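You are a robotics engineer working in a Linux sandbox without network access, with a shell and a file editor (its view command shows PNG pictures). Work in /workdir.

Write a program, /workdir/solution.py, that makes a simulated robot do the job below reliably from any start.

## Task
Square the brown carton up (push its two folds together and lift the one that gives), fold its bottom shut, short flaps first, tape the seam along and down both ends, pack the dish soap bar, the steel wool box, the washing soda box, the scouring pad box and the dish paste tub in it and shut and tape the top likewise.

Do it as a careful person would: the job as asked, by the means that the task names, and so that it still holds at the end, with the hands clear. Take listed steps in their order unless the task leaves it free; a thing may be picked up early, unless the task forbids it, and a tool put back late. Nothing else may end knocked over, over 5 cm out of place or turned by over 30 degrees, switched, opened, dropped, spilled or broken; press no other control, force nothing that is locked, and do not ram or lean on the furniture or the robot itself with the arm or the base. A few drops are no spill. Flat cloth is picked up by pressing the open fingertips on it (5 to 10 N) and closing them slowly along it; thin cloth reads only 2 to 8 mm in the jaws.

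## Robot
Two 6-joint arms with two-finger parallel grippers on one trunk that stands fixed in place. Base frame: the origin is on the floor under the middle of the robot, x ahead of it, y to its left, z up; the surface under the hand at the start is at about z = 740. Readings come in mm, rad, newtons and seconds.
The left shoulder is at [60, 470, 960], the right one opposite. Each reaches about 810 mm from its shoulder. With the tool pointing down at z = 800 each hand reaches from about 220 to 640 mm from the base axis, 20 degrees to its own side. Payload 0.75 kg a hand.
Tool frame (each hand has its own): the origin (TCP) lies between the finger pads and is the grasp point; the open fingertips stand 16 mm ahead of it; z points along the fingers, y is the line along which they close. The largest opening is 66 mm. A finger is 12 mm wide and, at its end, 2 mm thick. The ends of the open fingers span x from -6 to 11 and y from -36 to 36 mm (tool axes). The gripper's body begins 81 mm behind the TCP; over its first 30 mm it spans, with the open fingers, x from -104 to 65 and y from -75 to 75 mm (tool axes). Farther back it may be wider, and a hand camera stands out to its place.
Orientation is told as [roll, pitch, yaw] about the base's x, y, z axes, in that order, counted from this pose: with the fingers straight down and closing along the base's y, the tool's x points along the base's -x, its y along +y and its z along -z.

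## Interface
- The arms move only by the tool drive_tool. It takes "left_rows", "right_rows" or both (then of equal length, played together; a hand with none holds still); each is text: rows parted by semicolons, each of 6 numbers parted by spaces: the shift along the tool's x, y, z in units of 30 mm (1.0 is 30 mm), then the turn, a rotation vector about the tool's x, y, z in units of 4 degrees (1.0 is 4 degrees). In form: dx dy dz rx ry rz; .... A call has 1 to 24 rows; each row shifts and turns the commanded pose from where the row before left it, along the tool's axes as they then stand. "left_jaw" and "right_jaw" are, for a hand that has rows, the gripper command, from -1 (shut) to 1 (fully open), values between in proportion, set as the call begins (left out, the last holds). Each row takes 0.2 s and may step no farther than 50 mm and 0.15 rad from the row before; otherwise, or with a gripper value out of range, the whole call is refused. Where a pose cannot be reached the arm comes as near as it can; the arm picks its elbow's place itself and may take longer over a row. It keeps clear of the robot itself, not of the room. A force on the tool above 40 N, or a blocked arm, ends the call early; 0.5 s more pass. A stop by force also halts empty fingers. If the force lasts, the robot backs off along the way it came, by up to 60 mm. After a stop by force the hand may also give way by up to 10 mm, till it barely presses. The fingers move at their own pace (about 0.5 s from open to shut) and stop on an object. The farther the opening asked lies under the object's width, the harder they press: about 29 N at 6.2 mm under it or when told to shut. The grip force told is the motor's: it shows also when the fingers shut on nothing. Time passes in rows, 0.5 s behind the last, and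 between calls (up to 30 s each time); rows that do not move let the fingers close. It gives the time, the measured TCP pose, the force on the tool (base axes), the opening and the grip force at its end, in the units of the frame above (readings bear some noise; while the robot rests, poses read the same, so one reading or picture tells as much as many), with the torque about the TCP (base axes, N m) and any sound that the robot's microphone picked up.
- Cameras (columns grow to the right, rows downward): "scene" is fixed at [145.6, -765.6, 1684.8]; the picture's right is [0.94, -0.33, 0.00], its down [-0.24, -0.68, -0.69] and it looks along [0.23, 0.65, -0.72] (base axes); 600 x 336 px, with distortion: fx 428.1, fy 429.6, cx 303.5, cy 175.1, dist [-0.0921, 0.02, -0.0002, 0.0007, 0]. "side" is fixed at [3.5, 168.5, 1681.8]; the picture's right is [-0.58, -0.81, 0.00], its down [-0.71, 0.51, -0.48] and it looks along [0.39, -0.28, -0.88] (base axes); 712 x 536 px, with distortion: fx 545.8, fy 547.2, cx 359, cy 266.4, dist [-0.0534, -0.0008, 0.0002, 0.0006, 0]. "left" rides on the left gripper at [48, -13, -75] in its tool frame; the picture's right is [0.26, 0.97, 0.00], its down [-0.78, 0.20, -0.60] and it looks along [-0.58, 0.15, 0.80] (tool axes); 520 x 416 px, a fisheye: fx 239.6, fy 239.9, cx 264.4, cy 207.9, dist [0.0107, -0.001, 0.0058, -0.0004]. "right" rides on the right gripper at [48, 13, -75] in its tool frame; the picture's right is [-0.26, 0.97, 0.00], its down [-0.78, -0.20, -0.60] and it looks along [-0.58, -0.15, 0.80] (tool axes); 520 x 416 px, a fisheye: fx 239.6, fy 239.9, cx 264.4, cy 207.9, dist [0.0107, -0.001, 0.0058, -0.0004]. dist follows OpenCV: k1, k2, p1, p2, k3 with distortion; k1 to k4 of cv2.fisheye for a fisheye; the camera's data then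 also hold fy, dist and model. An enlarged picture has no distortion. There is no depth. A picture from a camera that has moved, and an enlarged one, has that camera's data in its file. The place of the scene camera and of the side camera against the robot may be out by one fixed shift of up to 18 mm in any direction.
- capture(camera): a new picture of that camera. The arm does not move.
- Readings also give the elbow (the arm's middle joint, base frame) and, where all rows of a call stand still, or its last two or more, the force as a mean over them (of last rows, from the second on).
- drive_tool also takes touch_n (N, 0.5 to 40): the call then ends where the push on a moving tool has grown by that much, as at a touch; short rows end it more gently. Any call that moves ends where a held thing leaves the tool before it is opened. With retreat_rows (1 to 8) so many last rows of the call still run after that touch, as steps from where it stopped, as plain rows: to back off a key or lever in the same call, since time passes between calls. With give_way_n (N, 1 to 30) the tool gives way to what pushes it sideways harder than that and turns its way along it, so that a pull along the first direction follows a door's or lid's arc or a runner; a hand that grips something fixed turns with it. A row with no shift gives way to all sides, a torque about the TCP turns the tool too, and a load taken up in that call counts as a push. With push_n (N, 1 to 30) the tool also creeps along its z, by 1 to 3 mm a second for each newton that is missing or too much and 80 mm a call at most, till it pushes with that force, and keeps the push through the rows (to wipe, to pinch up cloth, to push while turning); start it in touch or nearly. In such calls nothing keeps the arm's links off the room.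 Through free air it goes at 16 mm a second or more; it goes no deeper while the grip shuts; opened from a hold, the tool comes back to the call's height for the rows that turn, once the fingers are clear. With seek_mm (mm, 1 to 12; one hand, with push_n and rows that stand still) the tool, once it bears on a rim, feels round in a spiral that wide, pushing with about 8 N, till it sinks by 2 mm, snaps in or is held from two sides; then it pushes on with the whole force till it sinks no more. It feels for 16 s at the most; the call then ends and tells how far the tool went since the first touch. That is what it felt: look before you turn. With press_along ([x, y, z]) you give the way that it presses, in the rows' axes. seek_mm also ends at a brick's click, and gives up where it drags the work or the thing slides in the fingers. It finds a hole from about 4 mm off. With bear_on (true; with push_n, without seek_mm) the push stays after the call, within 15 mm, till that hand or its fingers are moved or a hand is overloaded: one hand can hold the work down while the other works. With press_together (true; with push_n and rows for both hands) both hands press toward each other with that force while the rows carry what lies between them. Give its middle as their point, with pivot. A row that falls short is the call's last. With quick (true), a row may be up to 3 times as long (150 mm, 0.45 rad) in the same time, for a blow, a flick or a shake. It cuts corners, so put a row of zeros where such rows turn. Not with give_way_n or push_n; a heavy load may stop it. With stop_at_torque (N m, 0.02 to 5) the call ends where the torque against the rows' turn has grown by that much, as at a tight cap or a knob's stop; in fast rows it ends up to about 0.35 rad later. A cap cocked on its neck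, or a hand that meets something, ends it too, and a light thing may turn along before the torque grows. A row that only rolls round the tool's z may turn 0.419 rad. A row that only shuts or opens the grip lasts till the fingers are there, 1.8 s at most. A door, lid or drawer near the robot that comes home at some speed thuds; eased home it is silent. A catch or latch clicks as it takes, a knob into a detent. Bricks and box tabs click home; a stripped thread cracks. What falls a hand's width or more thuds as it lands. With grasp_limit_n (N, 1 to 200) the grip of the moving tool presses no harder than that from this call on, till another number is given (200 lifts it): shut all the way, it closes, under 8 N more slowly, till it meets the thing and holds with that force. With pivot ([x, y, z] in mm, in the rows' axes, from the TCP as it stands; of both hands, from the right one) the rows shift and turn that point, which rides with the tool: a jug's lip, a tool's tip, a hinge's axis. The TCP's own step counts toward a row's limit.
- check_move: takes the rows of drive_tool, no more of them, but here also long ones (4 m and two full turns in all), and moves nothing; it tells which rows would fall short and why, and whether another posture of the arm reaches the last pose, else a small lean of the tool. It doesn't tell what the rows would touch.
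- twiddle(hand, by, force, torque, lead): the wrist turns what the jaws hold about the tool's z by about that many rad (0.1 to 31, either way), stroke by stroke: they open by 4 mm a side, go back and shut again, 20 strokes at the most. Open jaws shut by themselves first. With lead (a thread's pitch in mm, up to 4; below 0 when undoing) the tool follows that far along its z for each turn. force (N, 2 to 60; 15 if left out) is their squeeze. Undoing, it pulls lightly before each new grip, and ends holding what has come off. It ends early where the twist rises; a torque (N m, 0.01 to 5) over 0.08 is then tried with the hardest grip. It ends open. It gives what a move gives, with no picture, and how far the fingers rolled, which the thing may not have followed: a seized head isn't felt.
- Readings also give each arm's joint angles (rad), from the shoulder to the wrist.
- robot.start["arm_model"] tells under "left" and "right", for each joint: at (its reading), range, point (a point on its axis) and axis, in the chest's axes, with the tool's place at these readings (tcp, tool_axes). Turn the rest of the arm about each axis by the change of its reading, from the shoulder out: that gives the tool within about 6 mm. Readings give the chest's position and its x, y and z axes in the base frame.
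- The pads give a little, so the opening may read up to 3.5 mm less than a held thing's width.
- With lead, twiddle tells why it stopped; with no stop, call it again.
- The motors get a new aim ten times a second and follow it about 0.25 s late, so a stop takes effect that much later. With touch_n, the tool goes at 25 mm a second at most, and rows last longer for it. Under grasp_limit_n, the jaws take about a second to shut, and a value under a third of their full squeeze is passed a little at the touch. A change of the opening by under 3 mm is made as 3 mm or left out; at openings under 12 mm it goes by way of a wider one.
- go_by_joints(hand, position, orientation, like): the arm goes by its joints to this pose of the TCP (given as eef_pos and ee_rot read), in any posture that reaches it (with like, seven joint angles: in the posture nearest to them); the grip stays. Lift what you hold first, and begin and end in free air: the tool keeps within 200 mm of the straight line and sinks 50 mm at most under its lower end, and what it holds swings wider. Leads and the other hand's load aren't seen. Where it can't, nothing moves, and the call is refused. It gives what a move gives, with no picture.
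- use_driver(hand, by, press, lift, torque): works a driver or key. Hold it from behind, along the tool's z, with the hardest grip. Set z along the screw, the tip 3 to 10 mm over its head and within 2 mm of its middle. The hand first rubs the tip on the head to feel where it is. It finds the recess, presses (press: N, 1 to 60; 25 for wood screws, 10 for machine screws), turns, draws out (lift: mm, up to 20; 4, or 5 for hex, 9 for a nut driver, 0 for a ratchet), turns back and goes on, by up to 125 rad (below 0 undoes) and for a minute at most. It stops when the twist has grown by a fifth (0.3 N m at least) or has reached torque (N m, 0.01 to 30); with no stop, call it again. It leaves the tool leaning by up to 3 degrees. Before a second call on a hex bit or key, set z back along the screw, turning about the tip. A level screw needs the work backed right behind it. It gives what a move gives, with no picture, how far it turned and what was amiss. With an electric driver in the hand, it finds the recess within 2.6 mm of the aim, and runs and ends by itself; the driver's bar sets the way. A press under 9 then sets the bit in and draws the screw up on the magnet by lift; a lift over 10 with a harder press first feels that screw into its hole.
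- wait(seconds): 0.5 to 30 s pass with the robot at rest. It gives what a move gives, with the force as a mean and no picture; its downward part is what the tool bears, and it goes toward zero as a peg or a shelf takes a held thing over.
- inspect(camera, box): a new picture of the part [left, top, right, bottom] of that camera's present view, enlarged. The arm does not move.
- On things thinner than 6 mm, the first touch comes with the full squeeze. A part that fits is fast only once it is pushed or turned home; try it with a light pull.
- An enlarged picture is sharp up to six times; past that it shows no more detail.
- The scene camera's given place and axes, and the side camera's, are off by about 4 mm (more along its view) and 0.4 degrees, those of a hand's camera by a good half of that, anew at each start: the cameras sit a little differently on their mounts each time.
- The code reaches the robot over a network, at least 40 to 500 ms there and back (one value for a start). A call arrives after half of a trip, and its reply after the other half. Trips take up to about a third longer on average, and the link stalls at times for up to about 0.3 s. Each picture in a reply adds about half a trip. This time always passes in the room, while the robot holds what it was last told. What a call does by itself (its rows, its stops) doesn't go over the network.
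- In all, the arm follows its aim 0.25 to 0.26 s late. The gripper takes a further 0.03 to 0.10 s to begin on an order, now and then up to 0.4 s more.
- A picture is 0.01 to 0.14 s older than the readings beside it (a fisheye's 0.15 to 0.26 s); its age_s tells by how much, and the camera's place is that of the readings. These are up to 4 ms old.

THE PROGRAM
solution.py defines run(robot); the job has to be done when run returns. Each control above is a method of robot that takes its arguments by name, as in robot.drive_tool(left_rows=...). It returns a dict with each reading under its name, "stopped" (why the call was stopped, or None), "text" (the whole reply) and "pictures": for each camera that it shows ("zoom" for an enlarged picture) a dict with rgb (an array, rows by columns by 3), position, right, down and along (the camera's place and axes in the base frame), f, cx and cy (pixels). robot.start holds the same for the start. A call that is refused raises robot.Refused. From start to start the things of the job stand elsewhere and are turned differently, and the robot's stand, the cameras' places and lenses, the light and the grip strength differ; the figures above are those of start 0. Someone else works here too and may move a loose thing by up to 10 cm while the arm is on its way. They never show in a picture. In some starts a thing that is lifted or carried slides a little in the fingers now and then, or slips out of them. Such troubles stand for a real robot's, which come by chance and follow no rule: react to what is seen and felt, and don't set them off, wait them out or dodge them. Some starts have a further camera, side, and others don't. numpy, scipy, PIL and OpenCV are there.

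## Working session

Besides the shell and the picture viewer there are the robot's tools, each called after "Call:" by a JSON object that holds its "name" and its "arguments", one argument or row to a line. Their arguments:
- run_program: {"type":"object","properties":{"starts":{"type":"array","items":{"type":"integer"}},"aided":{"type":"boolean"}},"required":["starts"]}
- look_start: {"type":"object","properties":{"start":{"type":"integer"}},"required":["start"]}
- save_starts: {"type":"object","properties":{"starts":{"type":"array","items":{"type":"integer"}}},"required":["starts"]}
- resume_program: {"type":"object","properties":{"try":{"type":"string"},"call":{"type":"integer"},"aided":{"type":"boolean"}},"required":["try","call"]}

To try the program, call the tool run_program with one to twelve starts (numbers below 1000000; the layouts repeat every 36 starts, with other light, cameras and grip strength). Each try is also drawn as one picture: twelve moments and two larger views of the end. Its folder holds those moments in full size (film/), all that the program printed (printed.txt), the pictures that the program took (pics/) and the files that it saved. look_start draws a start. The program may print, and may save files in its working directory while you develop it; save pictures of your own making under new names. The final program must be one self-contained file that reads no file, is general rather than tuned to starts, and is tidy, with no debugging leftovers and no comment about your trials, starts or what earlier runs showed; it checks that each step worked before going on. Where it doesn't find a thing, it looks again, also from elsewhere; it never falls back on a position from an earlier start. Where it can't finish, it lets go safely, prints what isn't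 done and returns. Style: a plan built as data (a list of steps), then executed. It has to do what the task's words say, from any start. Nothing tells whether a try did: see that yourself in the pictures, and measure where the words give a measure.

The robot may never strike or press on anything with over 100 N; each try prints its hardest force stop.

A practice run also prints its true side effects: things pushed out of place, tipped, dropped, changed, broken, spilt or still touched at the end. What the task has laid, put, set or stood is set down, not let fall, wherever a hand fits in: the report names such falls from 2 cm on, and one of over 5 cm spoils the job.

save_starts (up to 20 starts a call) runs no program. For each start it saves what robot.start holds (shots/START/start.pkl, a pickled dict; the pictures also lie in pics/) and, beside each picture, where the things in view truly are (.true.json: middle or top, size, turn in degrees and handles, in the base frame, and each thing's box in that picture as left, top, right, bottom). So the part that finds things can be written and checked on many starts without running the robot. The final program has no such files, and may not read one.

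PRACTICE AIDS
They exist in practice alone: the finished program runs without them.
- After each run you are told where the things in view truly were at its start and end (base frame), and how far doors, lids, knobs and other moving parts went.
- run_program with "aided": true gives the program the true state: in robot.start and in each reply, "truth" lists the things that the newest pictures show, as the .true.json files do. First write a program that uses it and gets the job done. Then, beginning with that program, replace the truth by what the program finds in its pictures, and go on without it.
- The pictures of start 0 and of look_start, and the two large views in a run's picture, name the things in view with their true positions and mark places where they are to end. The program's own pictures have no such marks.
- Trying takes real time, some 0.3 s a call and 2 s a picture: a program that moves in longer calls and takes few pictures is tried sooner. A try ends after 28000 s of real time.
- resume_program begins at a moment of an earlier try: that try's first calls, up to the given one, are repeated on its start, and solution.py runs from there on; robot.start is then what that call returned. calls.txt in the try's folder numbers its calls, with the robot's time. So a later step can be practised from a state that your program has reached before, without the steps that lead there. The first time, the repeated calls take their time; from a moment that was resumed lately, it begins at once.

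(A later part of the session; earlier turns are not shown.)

```bash
cd /workdir && cat src/e_views.py src/f_calibrate.py
```

```text
# ---------------------------------------------------------------- pictures

ARM_ERRORS = np.r_[[0.04] * 6, [0.008] * 2, [3.0] * 3, [0.005] * 3, [2.5] * 3]   # their usual sizes
TABLE_TINT = vec(-0.17, -0.12)                         # log(R/G) and log(B/G) of the table top under white light
TABLE_COLOUR = vec(150, 180, 160)
MAP = np.stack(np.meshgrid(np.arange(170, 780, 3), np.arange(-560, 480, 3), TABLE, indexing="ij"), -1)[:, :, 0]
COLOURS = {                                            # hue and its spread (degrees), least and most saturation
    "table": (215, 42, 0.10, 0.42), "card": (297, 36, 0.20, 0.95), "tape": (297, 25, 0.55, 9), "red": (353, 24, 0.42, 9),
}


def shades(rgb):
    """Colours as two tints and a brightness, on a scale of logarithms."""
    logs = np.log(rgb + 8)
    return np.stack([logs[..., 0] - logs[..., 1], logs[..., 2] - logs[..., 1], 1.2 * logs[..., 1]], -1)


def ramp(value, width):
    return np.clip(0.5 + value / width, 0, 1)


class View:
    """A picture from a hand's camera, and the joint readings that it was taken at."""

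    def __init__(self, arm, angles, picture):
        self.arm, self.angles, self.lens = arm, angles, picture
        p, R = arm.forward(angles)
        self.seat = R.T @ (picture["position"] - p)
        self.facing = R.T @ np.c_[picture["right"], picture["down"], picture["along"]]
        self.locate()
        self.rgb = cv2.GaussianBlur(picture["rgb"].astype(np.float32), (0, 0), 0.7)
        self.shades = shades(self.rgb)

    def locate(self):
        p, R = self.arm.true_pose(self.angles)
        self.eye, self.axes = p + R @ (self.seat + self.arm.seat_shift), R @ self.arm.seat_turn @ self.facing

    def table_colour(self):
        """Tint and brightness of the bare table in this picture, if enough of it shows."""
        grid = np.stack(np.meshgrid(np.arange(280, 740, 8), np.arange(-400, 240, 8), TABLE), -1).reshape(-1, 3)
        pixels = self.project(grid)
        tint, rgb = self.sample(self.shades, pixels)[:, :2], self.sample(self.rgb, pixels)
        bare = (tint[:, 0] < -0.05) & (tint[:, 0] > -0.4) & (tint[:, 1] < 0) & (tint[:, 1] > -0.35) & (rgb[:, 1] > 55)
        unclipped = bare & (rgb[:, 1] < 245)
        if bare.sum() > 100:
            return np.median(tint[unclipped if unclipped.sum() > 40 else bare], axis=0), np.median(rgb[bare, 1])

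    def balance(self, table_tint, brightness):
        self.table = vec(*table_tint, 1.2 * np.log(brightness + 8))
        tint = self.shades[..., :2] - table_tint + TABLE_TINT
        self.hue = np.degrees(np.arctan2(tint[..., 1], tint[..., 0])).astype(np.float32)
        self.saturation = np.linalg.norm(tint, axis=2).astype(np.float32)
        dark = ((self.rgb.max(2) < 0.45 * brightness) & (self.saturation < 0.25)).astype(np.uint8)
        robot = cv2.morphologyEx(cv2.morphologyEx(dark, cv2.MORPH_OPEN, np.ones((5, 5))), cv2.MORPH_CLOSE, np.ones((9, 9)))
        self.blocked = cv2.dilate(robot, np.ones((5, 5))) > 0
        self.maps = {}

    def coloured(self, colours):
        """How surely each pixel has one of the colours; not a number where the robot is in the way."""
        if colours == "not table":
            return 1 - self.coloured("table")
        if colours not in self.maps:
            names = colours.split()
            shares = [ramp(spread - abs(wrap(self.hue - hue)), 14) * ramp(self.saturation - least, 0.1)
                      * ramp(most - self.saturation, 0.1) for hue, spread, least, most in map(COLOURS.get, names)]
            self.maps[colours] = np.where(self.blocked, np.nan, np.max(shares, axis=0)).astype(np.float32)
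        return self.maps[colours]

    def project(self, points):
        ray, lens = (points - self.eye) @ self.axes, self.lens
        radius = np.hypot(ray[..., 0], ray[..., 1]) + 1e-9
        angle = np.minimum(np.arctan2(radius, ray[..., 2]), 1.6)
        scale = angle * np.polyval([*lens["dist"][::-1], 1], angle ** 2) / radius
        return ray[..., :2] * scale[..., None] * [lens["f"], lens["fy"]] + [lens["cx"], lens["cy"]]

    @staticmethod
    def sample(image, pixels):
        grid = pixels.reshape(len(pixels), -1, 2).astype(np.float32)
        values = cv2.remap(image, grid, None, cv2.INTER_LINEAR, borderValue=(np.nan,) * 3)
        return values.reshape(pixels.shape[:-1] + image.shape[2:])

    def share(self, colours, points):
        return self.sample(self.coloured(colours), self.project(points))

    def shades_at(self, points):
        """How the colours at the points differ from the table's."""
        return self.sample(self.shades, self.project(points)) - self.table + 0 * self.share("table", points)[..., None]

    def edges(self, colours, points, out, reach):
        """Look along the way out from each point for the place where the colour ends."""
        pixels = self.project(points)
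        tangent = self.project(points + np.cross(out, points - self.eye) / 300) - pixels
        normals = tangent[:, ::-1] * [1, -1] / np.linalg.norm(tangent, axis=1)[:, None]
        normals *= np.sign(((self.project(points + out) - pixels) * normals).sum(1))[:, None]
        steps = np.arange(-reach - 4, reach + 5)
        profile = self.sample(self.coloured(colours), pixels[:, None] + steps[:, None] * normals[:, None])
        means = (profile[:, :-2] + profile[:, 1:-1] + profile[:, 2:]) / 3
        drop = means[:, :-4] - means[:, 4:]
        best = np.nan_to_num(drop * (1 - 0.3 * (steps[3:-3] / (reach + 1)) ** 2)).argmax(1)
        pixels = pixels + steps[3:-3][best, None] * normals
        fine = np.arange(-3, 3.1, 0.5)
        change = np.linalg.norm(np.diff(self.sample(self.rgb, pixels[:, None] + fine[:, None] * normals[:, None]), axis=1), axis=2)
        weights = np.nan_to_num(change) ** 3 + 1e-6
        pixels += (weights @ (fine[1:] - 0.25) / weights.sum(1))[:, None] * normals
        return pixels, normals, drop[np.arange(len(best)), best] > 0.45, np.isfinite(drop[:, reach + 1])


def search(views, shape, colours, guess, span, turns, step):
    """The pose near the guess at which the shape's outline best parts the colour from the rest."""
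    ticks = np.arange(-span, span + 1, step)
    shifts = np.stack(np.meshgrid(ticks, ticks, 0), -1).reshape(-1, 1, 3)
    found = []
    for yaw in guess[2] + np.array(turns):
        bodies, score, total = placed(shape, [*guess[:2], yaw]), 0, 1
        for view in views:
            pairs, shares, out = outline(bodies, view.eye, min(2.5 * step, 25))
            points = between(corners_of(bodies), pairs, shares) + shifts
            contrast = view.share(colours, points - step * out) - view.share(colours, points + step * out)
            score, total = score + np.nansum(contrast, axis=1), total + len(out)
        found.append((score.max() / total, *(guess[:2] + shifts[score.argmax(), 0, :2]), yaw))
    return vec(*max(found)[1:]), max(found)[0]


def match(view, bodies, colours, reach, hidden_by=()):
    """Edge points of the bodies, where the picture shows them, and how many of them were in plain view."""
    pairs, shares, out = outline(bodies, view.eye, 6, hidden_by)
    if not len(out):
        return (pairs, shares, np.zeros((0, 2)), np.zeros((0, 2))), 0
    pixels, normals, found, in_view = view.edges(colours, between(corners_of(bodies), pairs, shares), out, reach)
    return (pairs[found], shares[found], pixels[found], normals[found]), in_view.sum()


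def misses(view, corners, matches):
    pairs, shares, pixels, normals = matches
    return ((view.project(between(corners, pairs, shares)) - pixels) * normals).sum(1)


def adjust(errors, values, scales, tolerance, prior):
    """Least squares that shrugs off outliers and stays within about the scales of the prior."""
    for _ in range(2):
        error = errors(values)
        slopes = np.array([errors(values + nudge) - error for nudge in np.diag(scales / 1000)]).T * 1000
        change = np.zeros(len(values))
        for _ in range(8):
            weighted = slopes.T / (tolerance ** 2 + (error + slopes @ change) ** 2) / 8
            change = -np.linalg.solve(weighted @ slopes + np.eye(len(values)), weighted @ error + (values - prior) / scales)
        values = values + change * scales
    return values


def refine(views, model, colours, values, scales, hidden_by=()):
    """Fit the model's values to the edges in the views. Gives them, and the share and count of edge points that agree."""
    prior = values
    for reach in (9, 5, 3):
        matched = [match(view, model(values), colours, reach, hidden_by) for view in views]

        def errors(trial):
            corners = corners_of(model(trial))
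            return np.concatenate([misses(view, corners, matches) for view, (matches, _) in zip(views, matched)])

        values = adjust(errors, values, scales, reach / 3, prior)
    agreeing = (abs(errors(values)) < 2.5).sum()
    return values, agreeing / (1 + sum(count for _, count in matched)), agreeing


def calibrate(views, arms, things, rough):
    """Find the errors of the arms that make all views agree on the things, each (shape, colours, pose).

    Gives their poses, and the least share of a thing's edge points that agree.
    """
    def unpack(values):
        for hand, errors in zip(HANDS, values[:34].reshape(2, 17)):
            arms[hand].set_errors(errors)
        for view in views:
            view.locate()
        return [placed(shape, pose) for (shape, _, _), pose in zip(things, values[34:].reshape(-1, 3))]

    def errors(values):
        corners = [corners_of(bodies) for bodies in unpack(values)]
        return np.concatenate([misses(view, corners[k], matches) for view, k, matches, _ in matched])

    def roughly(view, shape, colours, pose):
        pose, score = search([view], shape, colours, pose, 63, (-8, -4, 0, 4, 8), 7)
        return [part[:999 * (score > 0.2)] for part in match(view, placed(shape, pose), colours, 10)[0]]

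    poses = np.concatenate([pose for _, _, pose in things])
    values, prior = np.r_[arms["left"].errors, arms["right"].errors, poses], np.r_[np.zeros(34), poses]
    scales = np.r_[np.tile(ARM_ERRORS, 2), np.tile([50, 50, 10], len(things))]
    if rough:
        matched = [(view, k, roughly(view, *thing), 0) for view in views for k, thing in enumerate(things)]
        values = adjust(errors, values, scales, 5, prior)
    for reach in (10, 5) if rough else (10, 5, 3):
        matched = [(view, k, *match(view, bodies, things[k][1], reach)) for k, bodies in enumerate(unpack(values)) for view in views]
        values = adjust(errors, values, scales, reach / 3, prior)
    tally = np.zeros((len(things), 2))
    corners = [corners_of(bodies) for bodies in unpack(values)]
    for view, k, matches, count in matched:
        tally[k] += (abs(misses(view, corners[k], matches)) < 2.5).sum(), count + 1
    return values[34:].reshape(-1, 3), (tally[:, 0] / tally[:, 1]).min()


def bare_table(views):
    """Which points of the table's map show its bare top in most of the views."""
    shares = np.ma.masked_invalid([view.share("table", MAP) for view in views])
    return np.ma.median(shares, axis=0).filled(0) > 0.5


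def blurred(image):
    return cv2.GaussianBlur(image, (0, 0), 0.7)


def label_match(image, good, yaw):
    """How well the good's label, turned so, matches at each place of a top view with pixels of 3 mm."""
    x, y = np.meshgrid(np.arange(-51, 52, 3.0), np.arange(-51, 52, 3.0))
    outside, colour = good.label(x * cos(yaw) + y * sin(yaw), y * cos(yaw) - x * sin(yaw))
    window = (outside < 4 * good.is_round).astype(np.float32)
    pattern = blurred((shades(colour) - shades(TABLE_COLOUR)) * (outside < 0)[..., None])
    pattern = ((pattern - pattern[window > 0].mean(0) / 2) * window[..., None]).astype(np.float32)
    sums = cv2.filter2D(image, -1, window)[17:-17, 17:-17]
    level = sums / window.sum() / 2
    power = cv2.matchTemplate((image ** 2).sum(2), window, cv2.TM_CCORR) - 1.5 * (level * sums).sum(2)
    product = cv2.matchTemplate(image, pattern, cv2.TM_CCORR) - level @ pattern.sum((0, 1))
    return product / np.sqrt((abs(power) + 0.5) * (pattern ** 2).sum())


def spot_good(views, good, middle, span, others, foot=TABLE):
    """The pose within the span of the middle at which the good's label and outline fit best, and how well (0 to 1)."""
    xs, ys = (np.arange(m - span - 51, m + span + 52, 3.0) for m in middle[:2])
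    grid = np.stack(np.meshgrid(xs, ys, foot + good.size[2]), -1)[:, :, 0]
    layers = np.array([view.shades_at(grid) for view in views])
    for view, layer in zip(views, layers):
        layer[struck(others, view.eye, grid.reshape(-1, 3), 1).reshape(grid.shape[:2])] = np.nan
    image = blurred(np.ma.median(np.ma.masked_invalid(layers), axis=0).filled(0).astype(np.float32))
    scores = np.array([label_match(image, good, yaw) for yaw in range(0, 360, 10)])
    fits, grid = [], grid[17:-17, 17:-17]
    scores[:, covered(others, grid)] = -1
    for _ in range(2 + span // 35):
        turned, row, column = np.unravel_index(scores.argmax(), scores.shape)
        place = grid[row, column]
        nearest = sorted(views, key=lambda view: np.linalg.norm(view.eye - place))[:4]
        pose, share, count = refine(nearest, lambda values: placed(good.shape(foot), values), "not table",
                                    vec(*place[:2], 10 * turned), vec(4, 4, 6), others)
        fits.append(((2 * scores.max() + share * min(1, count / 40)) / 3, *pose))
        scores[:, np.linalg.norm(grid - place, axis=2) < 35] = -1
    return vec(*max(fits)[1:]), max(fits)[0]
```

```bash
cd /workdir && cat src/g_eyes.py src/z_plan.py
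```

```text
# ---------------------------------------------------------------- eyes
# A stance is where a camera looks from: azimuth off the arm's own line, dip, distance and roll.

ALL_ROUND = ((-38, 58, 360), (-10, 62, 340, 75), (0, 68, 380), (38, 58, 360), (0, 62, 340, -75), (0, 55, 240))
WORK_AREA, GUN_AREA, GOODS_AREA = vec(420, 40, 745), vec(660, 40, 770), vec(500, -200, 760)


class Eyes:
    """Finds things with the cameras on the hands."""

    def __init__(self, rig):
        self.rig = rig
        self.tints = {hand: [] for hand in HANDS}
        self.table_near = self.table_left = self.bare = None

    def picture(self, hand):
        view = View(self.rig.arms[hand], self.rig.angles(hand), self.rig.call("capture", camera=hand)["pictures"][hand])
        tint, brightness = view.table_colour() or (None, 180)
        if tint is not None:
            self.tints[hand].append(tint)
        view.balance(np.median(self.tints[hand] or [TABLE_TINT], axis=0), brightness)
        return view

    def look(self, hand, target, stances, above=860):
        """Pictures of the target from as near the stances as the arm allows, the fingers above that height."""
        arm, views = self.rig.arms[hand], []
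        for azimuth, dip, distance, *roll in stances:
            for dipped in sorted(range(30, 80, 3), key=lambda other: abs(other - dip)):
                waypoint = looking(hand, target, bearing(target - arm.shoulder) + SIDES[hand] * azimuth, dipped,
                                   max(distance, (above + 100 - target[2]) / sin(dipped)), *roll)
                if arm.reaches(waypoint, 560):
                    self.rig.go(hand, waypoint, jaw=66, step=40, spin=8, hold=2)
                    views.append(self.picture(hand))
                    break
        return views

    def from_aside(self, hands):
        self.rig.park(*hands)
        return [self.picture(hand) for hand in hands]

    def survey(self):
        """Look at the flat carton and the gun from many sides, to learn how the arms truly stand. Gives both."""
        arms = self.rig.arms
        for target in (WORK_AREA, WORK_AREA + 40 * X, WORK_AREA + 50 * Y):
            views = self.from_aside(HANDS)
            for hand in HANDS:
                views += self.look(hand, target, ALL_ROUND) + self.look(hand, GUN_AREA, ((25, 45, 250), (0, 50, 330)))
                self.rig.park(hand)
            flat = search(views[2:6:2], lying_carton(2), "card", vec(*target[:2], 90), 180, range(-45, 46, 9), 20)[0]
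            (flat,), _ = calibrate(views, arms, [(lying_carton(2), "card", flat)], rough=True)
            gun = search(views, lying_gun(), "red", vec(*GUN_AREA[:2], 90), 220, (-20, -10, 0, 10, 20), 10)[0]
            poses, agreeing = calibrate(views, arms, [(lying_carton(2), "card", flat), (lying_gun(), "red", gun)], rough=False)
            if agreeing > 0.65:
                bare = bare_table(views)
                self.table_near, self.table_left = MAP[bare.sum(1) > 25, 0, 0].min(), MAP[0, bare.sum(0) > 50, 1].max()
                self.note("survey", views, flat, gun, poses, agreeing, self.table_near, self.table_left)
                return [Spot(pose[:2], pose[2]) for pose in poses]
        raise Trouble("the flat carton and the tape gun were not found")

    def fit(self, name, views, model, colours, guess, spreads, span, turns):
        """Fit a model, whose first three values are its pose, to the views. Gives how well it fits (0 to 1), and the values."""
        pose, step = guess[:3], max(7, span / 7)
        for reach, angles in ((span, turns), (1.5 * step, turns / 3)):
            pose = search(views, model(*guess[3:]), colours, pose, reach, np.linspace(-angles, angles, 7), step)[0]
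            step = 5
        values, share, count = refine(views, lambda values: placed(model(*values[3:]), values[:3]), colours,
                                      np.r_[pose, guess[3:]], np.r_[20, 20, 10, spreads])
        self.note(name, views, values, share, count)
        return share * (count > 40), values

    def find(self, name, views, hands, above, model, colours, guess, variants=((),), spreads=()):
        """Find a thing near the guess in the views; failing that farther off, and then from elsewhere."""
        for stances in ((), ((20, 55, 330), (-25, 62, 340))):
            for hand in hands if stances else ():
                views = views[:len(views) * (hand != hands[0])] + self.look(hand, guess.at(0, 0, 790), stances, above)
                self.rig.park(hand)
            for span, turns in ((35, 9), (130, 30)):
                best = 0, None
                for variant in variants:
                    if best[0] < 0.85:
                        fit = self.fit(name, views, model, colours, vec(*guess.centre[:2], guess.yaw, *variant), spreads, span, turns)
                        best = max(best, fit, key=lambda pair: pair[0])
                if best[0] > 0.65:
                    return Spot(best[1][:2], best[1][2]), best[1][3:]
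        raise Trouble(f"the {name} was not found")

    def flat_carton(self, guess):
        return self.find("flat carton", self.from_aside(HANDS), HANDS, 860, lambda: lying_carton(2), "card", guess)[0]

    def tube(self, guess, folds):
        """The lying carton, and the angle between its walls, which is expected near one of the folds."""
        spot, (fold,) = self.find("lying carton", self.from_aside(HANDS), HANDS, 950, lying_carton, "card", guess,
                                  [[fold] for fold in folds], [15])
        return spot, fold

    def standing(self, guess, hinge, variants, hands):
        """The standing carton, and the angles of its upper flaps, which are expected near one of the variants."""
        spot, angles = self.find("standing carton", self.from_aside(hands), hands, hinge + 115,
                                 lambda *angles: standing_carton(hinge, angles[:4], *angles[4:]), "card", guess,
                                 [(*flaps, 90, 0, 0) for flaps in variants], (10, 10, 10, 10, 3, 5, 5))
        return spot, angles[:4]

    def tape_gaps(self, views, box, hinge):
        """How many places on the seam and the ends show no tape, which is more orange or shinier than the card beside it."""
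        faces = [(side * box.along, [box.at(side * HALF_LENGTH, 0, hinge - down) for down in (10, 29, 48)]) for side in (1, -1)]
        faces.append((Z, [box.at(s, 0, hinge + BOARD) for s in range(-90, 91, 20)]))
        gaps = 0
        for normal, points in faces:
            rows = np.array(points)[:, None] + np.outer(np.r_[-9:10:3, -50:-37:4, 38:51:4], box.across)
            looks = np.ma.masked_invalid([view.shades_at(rows) @ vec(1, -1, 1) for view in views])
            looks[[unit(view.eye - points[1]) @ normal < 0.3 for view in views]] = np.ma.masked
            contrast = (looks[..., :7].mean(2) - looks[..., 7:].mean(2)).max(0).filled(0)
            gaps += (contrast < 0.1).sum()
            self.note("tape", views, contrast)
        return gaps

    def gun(self, guess, hand, above):
        views = self.look(hand, guess.at(-50, 0, 775), ((-10, 55, 300),), above)
        return self.find("tape gun", views, [hand], above, lying_gun, "red", guess)[0]

    def held_gun(self, origin, axes):
        """How the gun sits in the right hand, from a guess: a point of the gun is at origin + axes @ point."""
        views = [self.picture(hand) for hand in HANDS]
        p, R = self.rig.pose("right")

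        def seated(values):
            spin = rot_exp(values[:3])
            return TIP + spin @ (origin - TIP) + values[3:], spin @ axes

        def model(values):
            at, turned = seated(values)
            return [p + (at + prism @ turned.T) @ R.T for prism in lying_gun()]

        fits = [refine(views, model, "red", vec(0, swing, 0, 0, 0, 0), vec(0.03, 0.15, 0.03, 8, 2, 8))
                for swing in (0, -0.08, 0.08, -0.2, 0.2)]
        values, share, count = max(fits, key=lambda fit: fit[2])
        self.note("held gun", views, values, share, count, p + R @ (seated(values)[0] + seated(values)[1] @ ROLLER))
        require(share > 0.3 and count > 30, "the tape gun is not seen hanging in the hand")
        return seated(values)

    def goods(self, wanted, others, above=860):
        """Where the wanted goods lie, among the other solids."""
        found = {}
        for stances in (((0, 70, 300), (-40, 55, 280)), ((30, 60, 280), (-15, 50, 250))):
            views = sum((self.look("right", GOODS_AREA + x * X, stances, above) for x in (-130, 120)), [])
            self.bare = bare_table(views)
            for good in wanted:
                if good not in found:
                    known = [solid for other, pose in found.items() for solid in placed(other.shape(), pose)]
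                    pose, score = spot_good(views, good, GOODS_AREA, 280, others + known)
                    self.note(good.name, views, pose, score)
                    if score > good.likeness:
                        found[good] = pose
            if len(found) == len(wanted):
                break
        return {good: Spot(pose[:2], pose[2]) for good, pose in found.items()}

    def good(self, good, guess, others):
        """Look closely at one of the goods; gives nothing if it is not near the guess."""
        views = []
        for stance in ((-25, 58, 220), (-50, 50, 260), (10, 60, 260)):
            views += self.look("right", guess.at(0, 0, 770), [stance], 880)
            for span in (30, 120) if views else ():
                pose, score = spot_good(views, good, guess.centre, span, others)
                self.note(good.name, views, pose, score)
                if score > good.likeness:
                    return Spot(pose[:2], pose[2])

    def still_shows(self, good, spot):
        """Whether the good lies where it was seen, under the right hand."""
        views = [self.picture("right")]
        pose, score = spot_good(views, good, spot.centre, 12, [])
        self.note("last " + good.name, views, pose, score, pose[:2] - spot.centre[:2])
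        return score > good.likeness - 0.15 and Spot(pose[:2], spot.yaw).near(spot, 7, 1)

    def note(self, tag, views, *facts):
        pass


# ---------------------------------------------------------------- the plan

TRIES = 3


class Step:
    """A step of the plan. If it fails, work is taken up again so many steps back; without a needed one the job ends."""

    def __init__(self, label, action, *arguments, back=0, needed=True):
        self.label, self.action, self.arguments, self.back, self.needed = label, action, arguments, back, needed


def taping(face):
    return [
        Step(f"lay the tape gun ready for the {face}", make_gun_ready),
        Step(f"fold the long {face} flaps", fold_long_flaps),
        Step(f"take the tape gun for the {face}", take_gun, back=2),
        Step(f"tape the {face}", tape_seam, back=3),
        Step(f"lay the tape gun down after the {face}", lay_gun_down),
        Step(f"see the {face} taped without gaps", check_tape, back=5, needed=False),
    ]


PLAN = [
    Step("find the carton and the tape gun", survey),
    Step("draw the tape gun nearer", draw_gun_nearer),
    Step("clear the work area", clear_work_area),
    Step("square the carton up", square_up),
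    Step("stand it bottom up", stand_bottom_up, back=1),
    Step("fold the short bottom flaps", fold_short_flaps),
    *taping("bottom"),
    Step("turn the carton over", turn_over),
    Step("place it for packing", place_for_packing),
    Step("pack the dish soap bar at the left end", pack, SOAP, 50, 42, 783, 60, back=1),
    Step("pack the scouring pad box at the right end", pack, PADS, -50, 42, 786, 60, back=2),
    Step("pack the washing soda box between them", pack, SODA, 0, 48, 780, 59, back=3),
    Step("pack the steel wool box on the scouring pads", pack, WOOL, -54, 44, 825, 65, back=4),
    Step("pack the dish paste tub on the washing soda", pack, TUB, -2, 29, 807, 72, back=5),
    Step("place the carton for closing", place_for_closing),
    Step("fold the short top flaps", fold_short_flaps_on_goods, back=1),
    *taping("top"),
    Step("put the tape gun back", put_gun_back),
]


def let_go(job):
    """Put down what is carried, draw the hands back from the work and park them."""
    rig = job.rig
    for hand in HANDS:
        for _ in range(TRIES):
            with suppress(Trouble, rig.robot.Refused):
                if hand == "right" and job.put_down:
                    job.put_down()
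        with suppress(Trouble, rig.robot.Refused):
            p, R = rig.pose(hand)
            clear = (job.hinge or TABLE + 40) + 120
            if p[2] < clear:
                rig.go(hand, (p, R, NO_PUSH), jaw=rig.opening(hand) + 24, hold=2)
                rig.go(hand, (p - 40 * R[:, 2] + 10 * Z, R, NO_PUSH), (at_height(p - 70 * R[:, 2], clear), R, NO_PUSH), step=15)
        with suppress(Trouble, rig.robot.Refused):
            rig.park(hand)
    job.held = job.put_down = None


def carry_out(job, plan):
    """Work through the plan, looking again and going back after a setback. Gives the steps that are not done."""
    index, setbacks, undone, shaken = 0, [], [], False
    while index < len(plan):
        step = plan[index]
        try:
            if shaken:
                job.see_box_again()
            step.action(job, *step.arguments)
            index, shaken = index + 1, False
        except Exception as trouble:
            print(f"Could not {step.label}: {trouble}")
            let_go(job)
            setbacks.append(step)
            shaken = True
            if setbacks.count(step) < TRIES:
                index -= step.back
            elif step.needed:
                break
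            else:
                undone.append(step)
                index += 1
    return undone + plan[index:]


def run(robot):
    undone = carry_out(Job(robot), PLAN)
    print("Not done: " + "; ".join(step.label for step in undone) if undone else "The carton is packed and taped.")
```

```bash
cd /workdir && cat src/m_job.py
```

```text
# ---------------------------------------------------------------- the carton
# The carton is a Spot headed along its seam, toward its left end; its across points to the near side.

PLUS_EDGE, MINUS_EDGE = vec(9, 0, 16), vec(-3, 0, 16)  # the two corners of a fingertip
HOLD_DOWN = 12                                         # N; a fingertip that presses much harder digs into the board


class Job:
    """What is known about the table as the work goes on."""

    def __init__(self, robot):
        self.rig = Rig(robot)
        self.eyes = Eyes(self.rig)
        self.box = self.hinge = self.gun = self.gun_home = None
        self.fold, self.flaps, self.taped, self.goods, self.packed = 0, UPRIGHT, False, {}, []
        self.held = None                               # how the gun sits in the right hand
        self.put_down = None                           # how to be rid of what the right hand carries

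    def flat_place(self):
        return Spot(vec(max(408, self.eyes.table_near + 110), self.eyes.table_left - 202), 90)

    def station(self, yaw, x=345):
        """Where the standing carton is worked on: well on the table, and as near the arms as that allows."""
        beyond = max(0, self.eyes.table_near + 70 - x)
        return Spot(vec(x + beyond, 10 - 0.3 * beyond), yaw)

    def taping_place(self):
        """Placed and turned so, the carton has its whole seam within reach of the gun."""
        beyond = max(0, self.eyes.table_near - 296)
        return Spot(vec(345 + beyond, 10 - 0.15 * beyond), 137 - 0.15 * beyond)

    def lane(self):
        """The carton's seam, headed the way the tape is laid; its across points to the far side."""
        return Spot(self.box.centre, self.box.yaw - 180)

    def see_box(self, guess, *variants, hands=HANDS):
        self.box, self.flaps = self.eyes.standing(guess, self.hinge, variants, hands)

    def see_box_again(self):
        """Find the carton in whatever state a step that failed has left it."""
        if self.hinge:
            self.see_box(self.box, self.flaps, UPRIGHT, (0, 89, 0, 89), (0, 89, 50, 89), (50, 89, 50, 89), SHUT)
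        elif self.box:
            self.box, self.fold = self.eyes.tube(self.box, (2, 20, 40, 65, 90))

    def bulk(self, goods):
        """The room taken by the carton, the gun and those goods on the table."""
        box = standing_carton(self.hinge, UPRIGHT) if self.hinge else lying_carton(2)
        return (solids(box, self.box) + solids(gun_bulk(), self.gun)
                + [solid for good in goods for solid in solids(good.shape(), self.goods[good])])

    def note(self, tag, **where):
        pass


def survey(job):
    job.box, job.gun = job.eyes.survey()
    job.gun_home = job.gun


def slide_box(job, goal, top, newtons):
    """Slide the carton to the goal under a fingertip of each hand."""
    rig, start = job.rig, job.box

    def press(share, lift, force=0):
        def stage(side):
            here, ahead = (start.toward(goal, part).at(side * 88, 0, top + lift) for part in (share, share + 0.1))
            drag = 0.35 * capped(ahead - here, 1) * (share > 0)
            out = start.toward(goal, 0.5).at(side * 88, 0, 0) - at_height(rig.arms[HANDS[side < 0]].shoulder, 0)
            near = np.interp(np.linalg.norm(out), [380, 500], [1, 0])
            return way(here, pointing(side * (35 * near - 50), 60 + 22 * near), force * (drag - Z))
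        return stage

    rig.both(press(0, 120), press(0, 25), jaws={"left": 0, "right": 0})
    rig.both(press(0, 2), press(0, -2, newtons), step=10, hold=1)
    rig.both(*[press(share, -2, newtons) for share in np.linspace(0.1, 1, 6)], step=10, hold=2)
    short = {hand: at_height(capped(rig.lag(hand), 12), 0) for hand in HANDS}
    rig.move(*[[shifted(rig.aim(hand), -short[hand])] for hand in HANDS], step=5, hold=1)
    rig.both(press(1, 10), press(1, 60), step=20)


def line_up(job):
    """Bring the flat carton to where both hands can get at its folds."""
    goal = job.flat_place()
    job.box = job.eyes.flat_carton(job.box)
    for _ in range(4):
        if job.box.near(goal, 8, 3):
            return
        slide_box(job, goal, TABLE + 10, 8)
        job.box = job.eyes.flat_carton(goal)
    raise Trouble("the flat carton will not lie straight")


def leaning(flat, degrees):
    return tool_frame(flat.along * sin(degrees) - Z * cos(degrees), flat.across)


def left_fold(angle):
    """The carton is made to slide to the right as it opens, to leave the left hand room."""
    return 171 - 64 * np.clip((angle - 15) / 70, 0, 1)


def at_folds(flat, angle, leans, newtons=0, gap=0, down=0):
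    """Waypoints of both hands, a corner of the fingertips at either fold, with the short walls at that angle."""
    foot = flat.at(left_fold(angle), 0, TABLE + BOARD)
    corner = foot - (200 + 142 * cos(angle)) * flat.along + 142 * sin(angle) * Z
    bite, inward = np.interp(angle, [12, 45, 90], [1, 8, 5]) - gap, unit(foot - corner)
    left, right = np.interp(angle, [35, 75], [leans[0], 42]), np.interp(angle, [35, 90], [leans[1], 35])
    return (way(at_height(foot - bite * flat.along, TABLE + 12 * sin(left) - 2), leaning(flat, -left),
                -newtons * flat.along - (3 + newtons / 7) * Z, PLUS_EDGE),
            way(corner + bite * inward - down * Z, leaning(flat, right), newtons * inward, MINUS_EDGE))


def raise_walls(job, flat, leans, newtons):
    """Push the two folds together and lift the right one till the walls stand square."""
    rig, first = job.rig, job.fold if job.fold > 10 else -1

    def follow(angles, step):
        rig.move(*zip(*[at_folds(flat, angle, leans, np.interp(angle, [15, 45], [newtons, 2]), 0, np.interp(angle, [70, 88], [0, 18]))
                        for angle in angles]), step=step)

    def span():
        return np.linalg.norm(rig.tip("left", PLUS_EDGE) - rig.tip("right", MINUS_EDGE))

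    def diagonal(angle):
        return np.hypot(200 + 140 * cos(angle), 140 * sin(angle))

    outside, proof = at_folds(flat, first, leans, gap=10 if first < 0 else 20), max(33, first + 15)
    rig.move(*[[shifted(waypoint, 160 * Z), shifted(waypoint, 45 * Z)] for waypoint in outside], jaws={"left": 50, "right": 50})
    rig.settle(*HANDS)
    rig.move(*zip(outside), step=10, hold=1)
    try:
        rig.move(*zip(at_folds(flat, first, leans)), step=4)
        follow([first] * 2, 4)
        expected = min(span() - diagonal(first), 0) + diagonal(proof)
        job.note("squeezed")
        follow([*np.arange(first, 14, 0.6), *np.linspace(max(14, first), proof, 7)], 8)
        require(-9 < span() - expected < 6, "the fold did not give")
    except Trouble:
        job.note("no proof")
        rig.move(*zip(at_folds(flat, max(8, first), leans, gap=-4), at_folds(flat, max(8, first), leans, gap=14)), step=8)
        raise
    follow(np.linspace(proof, 88, 10), 8)
    rig.go("right", at_folds(flat, 90, leans, 0, 0, 30)[1], step=8)
    require(rig.lag("right")[2] > 15, "the walls did not come up")


def bend_creases(rig, flat):
    """While the right hand holds the carton square, the left takes over and bends it past square, so that it stays."""
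    def on_top(angle, down):
        return way(flat.at(-47 - 140 * cos(angle), 0, TABLE + 7 + 140 * sin(angle) - down), leaning(flat, -28), point=MINUS_EDGE)

    foot, corner = (*rig.aim("left")[:2], NO_PUSH), at_folds(flat, 94, (42, 35))[1]
    rig.go("left", shifted(foot, 40 * flat.along + 15 * Z), shifted(foot, 150 * flat.along + 100 * Z), step=15)
    rig.go("left", way(flat.at(240, 0, 960), leaning(flat, -28)), on_top(96, -60), on_top(96, -10))
    rig.go("left", on_top(96, 22), step=8)
    rig.go("right", shifted(corner, -12 * Z), shifted(corner, 25 * Z - 15 * flat.along), step=8)
    rig.go("right", shifted(corner, 110 * Z - 160 * flat.along))
    rig.go("left", *[on_top(*stage) for stage in ((100, 22), (110, 20), (116, 18), (124, 14), (132, 11), (138, 10))], step=6)
    rig.wait(12)
    rig.go("left", *[on_top(*stage) for stage in ((130, 4), (120, 2), (110, 0), (100, -4), (94, -10), (100, -30))], step=8)
    rig.go("left", on_top(120, -110))


def square_up(job):
    rig = job.rig
    for leans, newtons in (((16, 30), 20), ((16, 34), 19), ((14, 27), 22), ((19, 32), 17), ((15, 30), 15)):
        if job.fold > 80:
            break
        if job.fold > 10:
            flat = Spot(job.box.at(101 + 70 * cos(job.fold) - left_fold(job.fold), 0, 0), job.box.yaw)
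        else:
            line_up(job)
            flat = job.box
        try:
            raise_walls(job, flat, leans, newtons)
            job.note("up")
            bend_creases(rig, flat)
        except Trouble:
            rig.move(*[[way(rig.tip(hand) + 25 * side * flat.along + 70 * Z, rig.aim(hand)[1])] for hand, side in SIDES.items()], step=12)
            job.box, job.fold = job.eyes.tube(flat, (2, 20, 40, 65, 90))
        else:
            job.box, job.fold = job.eyes.tube(flat, (90, 65, 40, 2))
    require(job.fold > 80, "the walls do not stay square")


def stand_bottom_up(job):
    """Pinch the upper bottom flap of the lying tube, and swing it up till the tube stands."""
    rig, start, goal = job.rig, job.box, job.station(90)
    aside = np.clip(60 - start.centre[1], -40, 20)

    def pinching(share, lift=0, back=0):
        spot, rolled = start.toward(goal, share), 90 * share
        swung = turn(spot.along, rolled)
        middle = spot.at(0, 0, TABLE + HALF_WIDTH * cos(rolled) + HALF_HEIGHT * sin(rolled) + lift)
        dip = 20 * (1 - share)
        R = swung @ tool_frame(heading(spot.yaw - 118) * cos(dip) - Z * sin(dip), Z)
        return way(middle + swung @ (aside * spot.along + 96 * spot.across + 71.75 * Z) - back * R[:, 2], R)

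    rig.go("left", shifted(pinching(0, 0, 50), 110 * Z), pinching(0, 0, 45), jaw=36)
    rig.settle("left")
    rig.go("left", pinching(0), step=10)
    rig.settle("left")
    rig.grip("left", 0)
    job.note("pinched")
    rig.go("left", pinching(0, 18), *[pinching(share, 18) for share in np.linspace(0.1, 1, 10)], step=14, spin=5)
    rig.go("left", pinching(1, 4), pinching(1, -4), step=6, hold=1)
    rig.grip("left", 36)
    rig.go("left", pinching(1, 50, 15), step=15)
    job.box, job.flaps = job.eyes.standing(goal, ON_FLAPS, [UPRIGHT], HANDS)
    job.hinge = ON_FLAPS


def on_flap(hinge, out, R, angle, reach, bite=0, newtons=0):
    """A waypoint with the fingertips on the outside of a flap at that angle, that far from its hinge."""
    normal = out * cos(angle) + Z * sin(angle)
    return way(hinge + reach * (Z * cos(angle) - out * sin(angle)) + (3 - bite) * normal, R, -newtons * normal)


def on_short_flap(job, side, angle, bite=0, newtons=0, reach=36, t=0):
    out, lean = side * job.box.along, np.interp(angle, [60, 120], [25, 10])
    return on_flap(job.box.at(side * 101.75, t, job.hinge - BOARD), out,
                   tool_frame(-Z * cos(lean) - out * sin(lean), job.box.along), angle, reach, bite, newtons)


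def push_short_flaps_level(job, t=0):
    def pushing(angle, bite=0, newtons=0, reach=36):
        return lambda side: on_short_flap(job, side, angle, bite, newtons, reach, t)

    job.rig.both(pushing(0, -30, reach=110), pushing(0, -15), jaws={"left": 0, "right": 0})
    job.rig.settle(*HANDS)
    job.rig.both(pushing(0), pushing(15, 0, 3), *[pushing(angle, 0, 4) for angle in (30, 45, 60, 75, 90)], step=8, hold=1)


def fold_short_flaps(job):
    """Push both short flaps well past level, so that they spring back only to level."""
    def pushing(angle, bite=0, newtons=0):
        return lambda side: on_short_flap(job, side, angle, bite, newtons)

    push_short_flaps_level(job)
    job.rig.both(*[pushing(angle, 0, 4) for angle in (105, 120, 135)], pushing(140, 4, 10), step=8, hold=1)
    job.note("over")
    job.rig.wait(12)
    job.rig.both(*[pushing(angle, -4) for angle in (120, 100, 80)], pushing(70, -90), step=12)
    job.see_box(job.box, (0, 89, 0, 89), UPRIGHT)
    require(min(job.flaps[1::2]) > 65, "a short flap still stands")


def fold_short_flaps_on_goods(job):
    """Only the left flap has room to go past level; the right one is held down till the near long flap traps it."""
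    rig, box = job.rig, job.box

    def near_flap(angle, bite=0, newtons=0, reach=54):
        return on_flap(box.at(60, 71.75, job.hinge), box.across, pointing(box.yaw - 180, 55), angle, reach, bite, newtons)

    push_short_flaps_level(job, -25)
    rig.go("right", on_short_flap(job, -1, 102, 1, 14, t=-25), step=8, hold=1)
    rig.go("left", *[on_short_flap(job, 1, angle, 0, 4, t=-25) for angle in (105, 120, 135)],
           on_short_flap(job, 1, 142, 3, 8, t=-25), step=8, hold=1)
    job.note("over")
    rig.wait(12)
    rig.go("left", *[on_short_flap(job, 1, angle, -4, t=-25) for angle in (120, 100, 80)],
           on_short_flap(job, 1, 70, -100, t=-25), step=12)
    rig.go("left", near_flap(0, -30, reach=115), near_flap(0, -18, reach=64))
    rig.settle("left")
    job.note("behind")
    wiping = [near_flap(angle, 0, 6, np.interp(angle, [0, 45], [64, 48])) for angle in (15, 30, 45, 60, 75, 88)]
    rig.go("left", near_flap(0, reach=64), *wiping, step=8, hold=1)
    job.note("trapped")
    rig.wait(6)
    rig.move([near_flap(60, -8), near_flap(45, -80)],
             [on_short_flap(job, -1, 80, -4, t=-25), on_short_flap(job, -1, 70, -100, t=-25)], step=15)
    job.see_box(box, (0, 88, 50, 88), (0, 88, 0, 88), UPRIGHT)
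    require(min(job.flaps[1::2]) > 65 and job.flaps[2] > 30, "the short flaps are not trapped")


def take_far_flap(job, goal):
    """The left hand pinches the far long flap and takes the carton to the goal by it."""
    rig, start = job.rig, job.box

    def pinching(share, z):
        spot = start.toward(goal, share)
        return way(spot.at(s, -71.75, job.hinge + z), tool_frame(-0.45 * spot.along - Z, -spot.across))

    for s in (30, 45, 60, 75):
        if rig.arms["left"].reaches(pinching(0, 40), 575):
            break
    rig.go("left", pinching(0, 95), jaw=36)
    rig.settle("left")
    rig.go("left", pinching(0, 40), step=15)
    rig.settle("left")
    rig.grip("left", 0)
    rig.go("left", *[pinching(share, 41) for share in np.linspace(0.1, 1, 10)], step=14, hold=1)
    rig.settle("left")
    job.box = goal
    job.note("turned")
    require(rig.opening("left") > 0.8, "the far flap is not in the fingers")


def let_flap_go(job):
    p, R, _ = job.rig.aim("left")
    job.rig.go("left", (p, R, NO_PUSH), jaw=36, hold=2)
    job.rig.shift("left", -65 * R[:, 2])


def bring_box(job, goal):
    for _ in range(3):
        if job.box.near(goal, 14, 6):
            return
        take_far_flap(job, goal)
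        let_flap_go(job)
        job.see_box(goal, job.flaps)
    raise Trouble("the carton does not come to its place")


def on_lid(job, s, t, lift, newtons=0):
    lane = job.lane()
    return way(lane.at(s, t, job.hinge + lift), on_edge(lane.yaw - 72, 45, -1), -newtons * Z)


def hold_lid(job, slant):
    """The left hand, holding both long flaps down, swivels on its fingertip."""
    job.rig.go("left", way(job.rig.aimed_tip("left"), on_edge(job.lane().yaw - slant, 45, -1), -HOLD_DOWN * Z), spin=4, hold=1)


def lid_is_held(job):
    return (abs(job.lane().local(job.rig.tip("left")) - vec(55, -9, job.hinge)) < (30, 18, 11)).all()


def fold_long_flaps(job):
    """Turn the carton for taping and fold its long flaps. The left hand ends up holding both down."""
    rig, goal, places = job.rig, job.taping_place(), {"left": -6, "right": -30}

    def pushing(hand, angle, bite=0, newtons=0, reach=54):
        lane, side = job.lane(), SIDES[hand]
        R = on_lid(job, 0, 0, 0)[1] if hand == "left" else pointing(lane.yaw + 90, 45)
        return on_flap(lane.at(places[hand], side * 71.75, job.hinge), side * lane.across, R, angle, reach, bite, newtons)

    def fold(start, *hands):
        rig.move(**{hand: [pushing(hand, 0, -35, reach=110), pushing(hand, start, -15)] for hand in hands}, jaws=dict.fromkeys(hands, 0))
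        rig.settle(*hands)
        rig.move(**{hand: [pushing(hand, start), *[pushing(hand, angle, 0, 7) for angle in np.arange(start + 12, 80, 13)],
                           pushing(hand, 90, 0, HOLD_DOWN + 2)] for hand in hands}, step=7, hold=1)
        job.note(hands[0] + " folded")
        require(all(abs(rig.lag(hand)[2]) < 10 for hand in hands), "a long flap does not lie flat under the finger")

    if job.taped:
        slide_shut_box(job, goal)
        rig.go("left", on_lid(job, 55, -9, 90), on_lid(job, 55, -9, 20), jaw=0)
        rig.settle("left")
        return rig.go("left", on_lid(job, 55, -9, 2), on_lid(job, 55, -9, 2, HOLD_DOWN), step=8, hold=1)
    far, _, near, _ = job.flaps
    if far < 25:
        take_far_flap(job, goal)
        rig.go("left", way(rig.aimed_tip("left") - 3 * Z, rig.aim("left")[1], -10 * Z), hold=1)
        fold(max(0, near - 10), "right")
        job.box = Spot(job.box.centre + job.box.across * (rig.lag("left") @ job.box.across), job.box.yaw)
        let_flap_go(job)
        job.see_box(job.box, (0, 90, 90, 90), hands=["left"])
        fold(0, "left")
    else:
        fold(min(far, near, 70) - 15, *HANDS)
    rig.go("left", on_lid(job, 0, 17, 8), on_lid(job, 45, 12, 9), on_lid(job, 55, -9, 9), on_lid(job, 55, -9, 2, HOLD_DOWN), step=8, hold=1)
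    if not job.box.near(goal, 28, 7):
        job.box = goal
        rig.move([on_lid(job, 55, -9, 2, HOLD_DOWN)], [pushing("right", 90, 0, HOLD_DOWN)], step=5, spin=2, hold=1)
    rig.go("right", pushing("right", 90, -14), pushing("right", 60, -90), step=15)
    hold_lid(job, 45)
    job.note("held")
    job.see_box(job.box, SHUT, (50, 89, 50, 89), hands=["right"])
    require(min(job.flaps[::2]) > 72 and lid_is_held(job), "the long flaps are not held down")


def slide_shut_box(job, goal):
    for _ in range(4):
        if job.box.near(goal, 15, 5):
            return
        slide_box(job, goal, job.hinge + BOARD, 7)
        job.see_box(goal, SHUT)
    raise Trouble("the carton does not come to its place")


def turn_over(job):
    """Squeeze the end walls between the fingertips, lift the carton and roll it half a turn."""
    rig, goal = job.rig, job.station(90, 370)
    slide_shut_box(job, goal)
    start = job.box

    def squeezing(share, lift, gap=-2, newtons=10):
        spot = start.toward(goal, share)

        def stage(side):
            R = on_edge(spot.yaw, 30)
            if side > 0:
                R = pointing(spot.yaw - 180, 0) @ about_z(np.radians(90 + 180 * share))
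            return way(spot.at(side * (HALF_LENGTH + gap), 0, 828 + lift), R, -side * newtons * spot.along)
        return stage

    def carry(*stages, **options):
        rig.both(*stages, **options)
        job.note("carried")
        require((rig.tip("left") - rig.tip("right")) @ start.along > 2 * HALF_LENGTH - 20, "the carton is not between the hands")

    rig.both(squeezing(0, 130, 40, 0), squeezing(0, 0, 15, 0), jaws={"left": 50, "right": 0})
    rig.settle(*HANDS)
    carry(squeezing(0, 0, 2, 0), squeezing(0, 0), step=5, hold=1)
    carry(squeezing(0, 40), step=10)
    carry(*[squeezing(share, 40) for share in np.linspace(0.1, 1, 10)], hold=3)
    rig.both(squeezing(1, 8), squeezing(1, -2), step=6, hold=1)
    job.hinge, job.box, job.flaps, job.taped = ON_BOTTOM, goal, UPRIGHT, False
    rig.both(squeezing(1, 0, 10, 0), squeezing(1, 20, 40, 0), squeezing(1, 150, 60, 0), step=20)
    job.see_box(goal, UPRIGHT)
```

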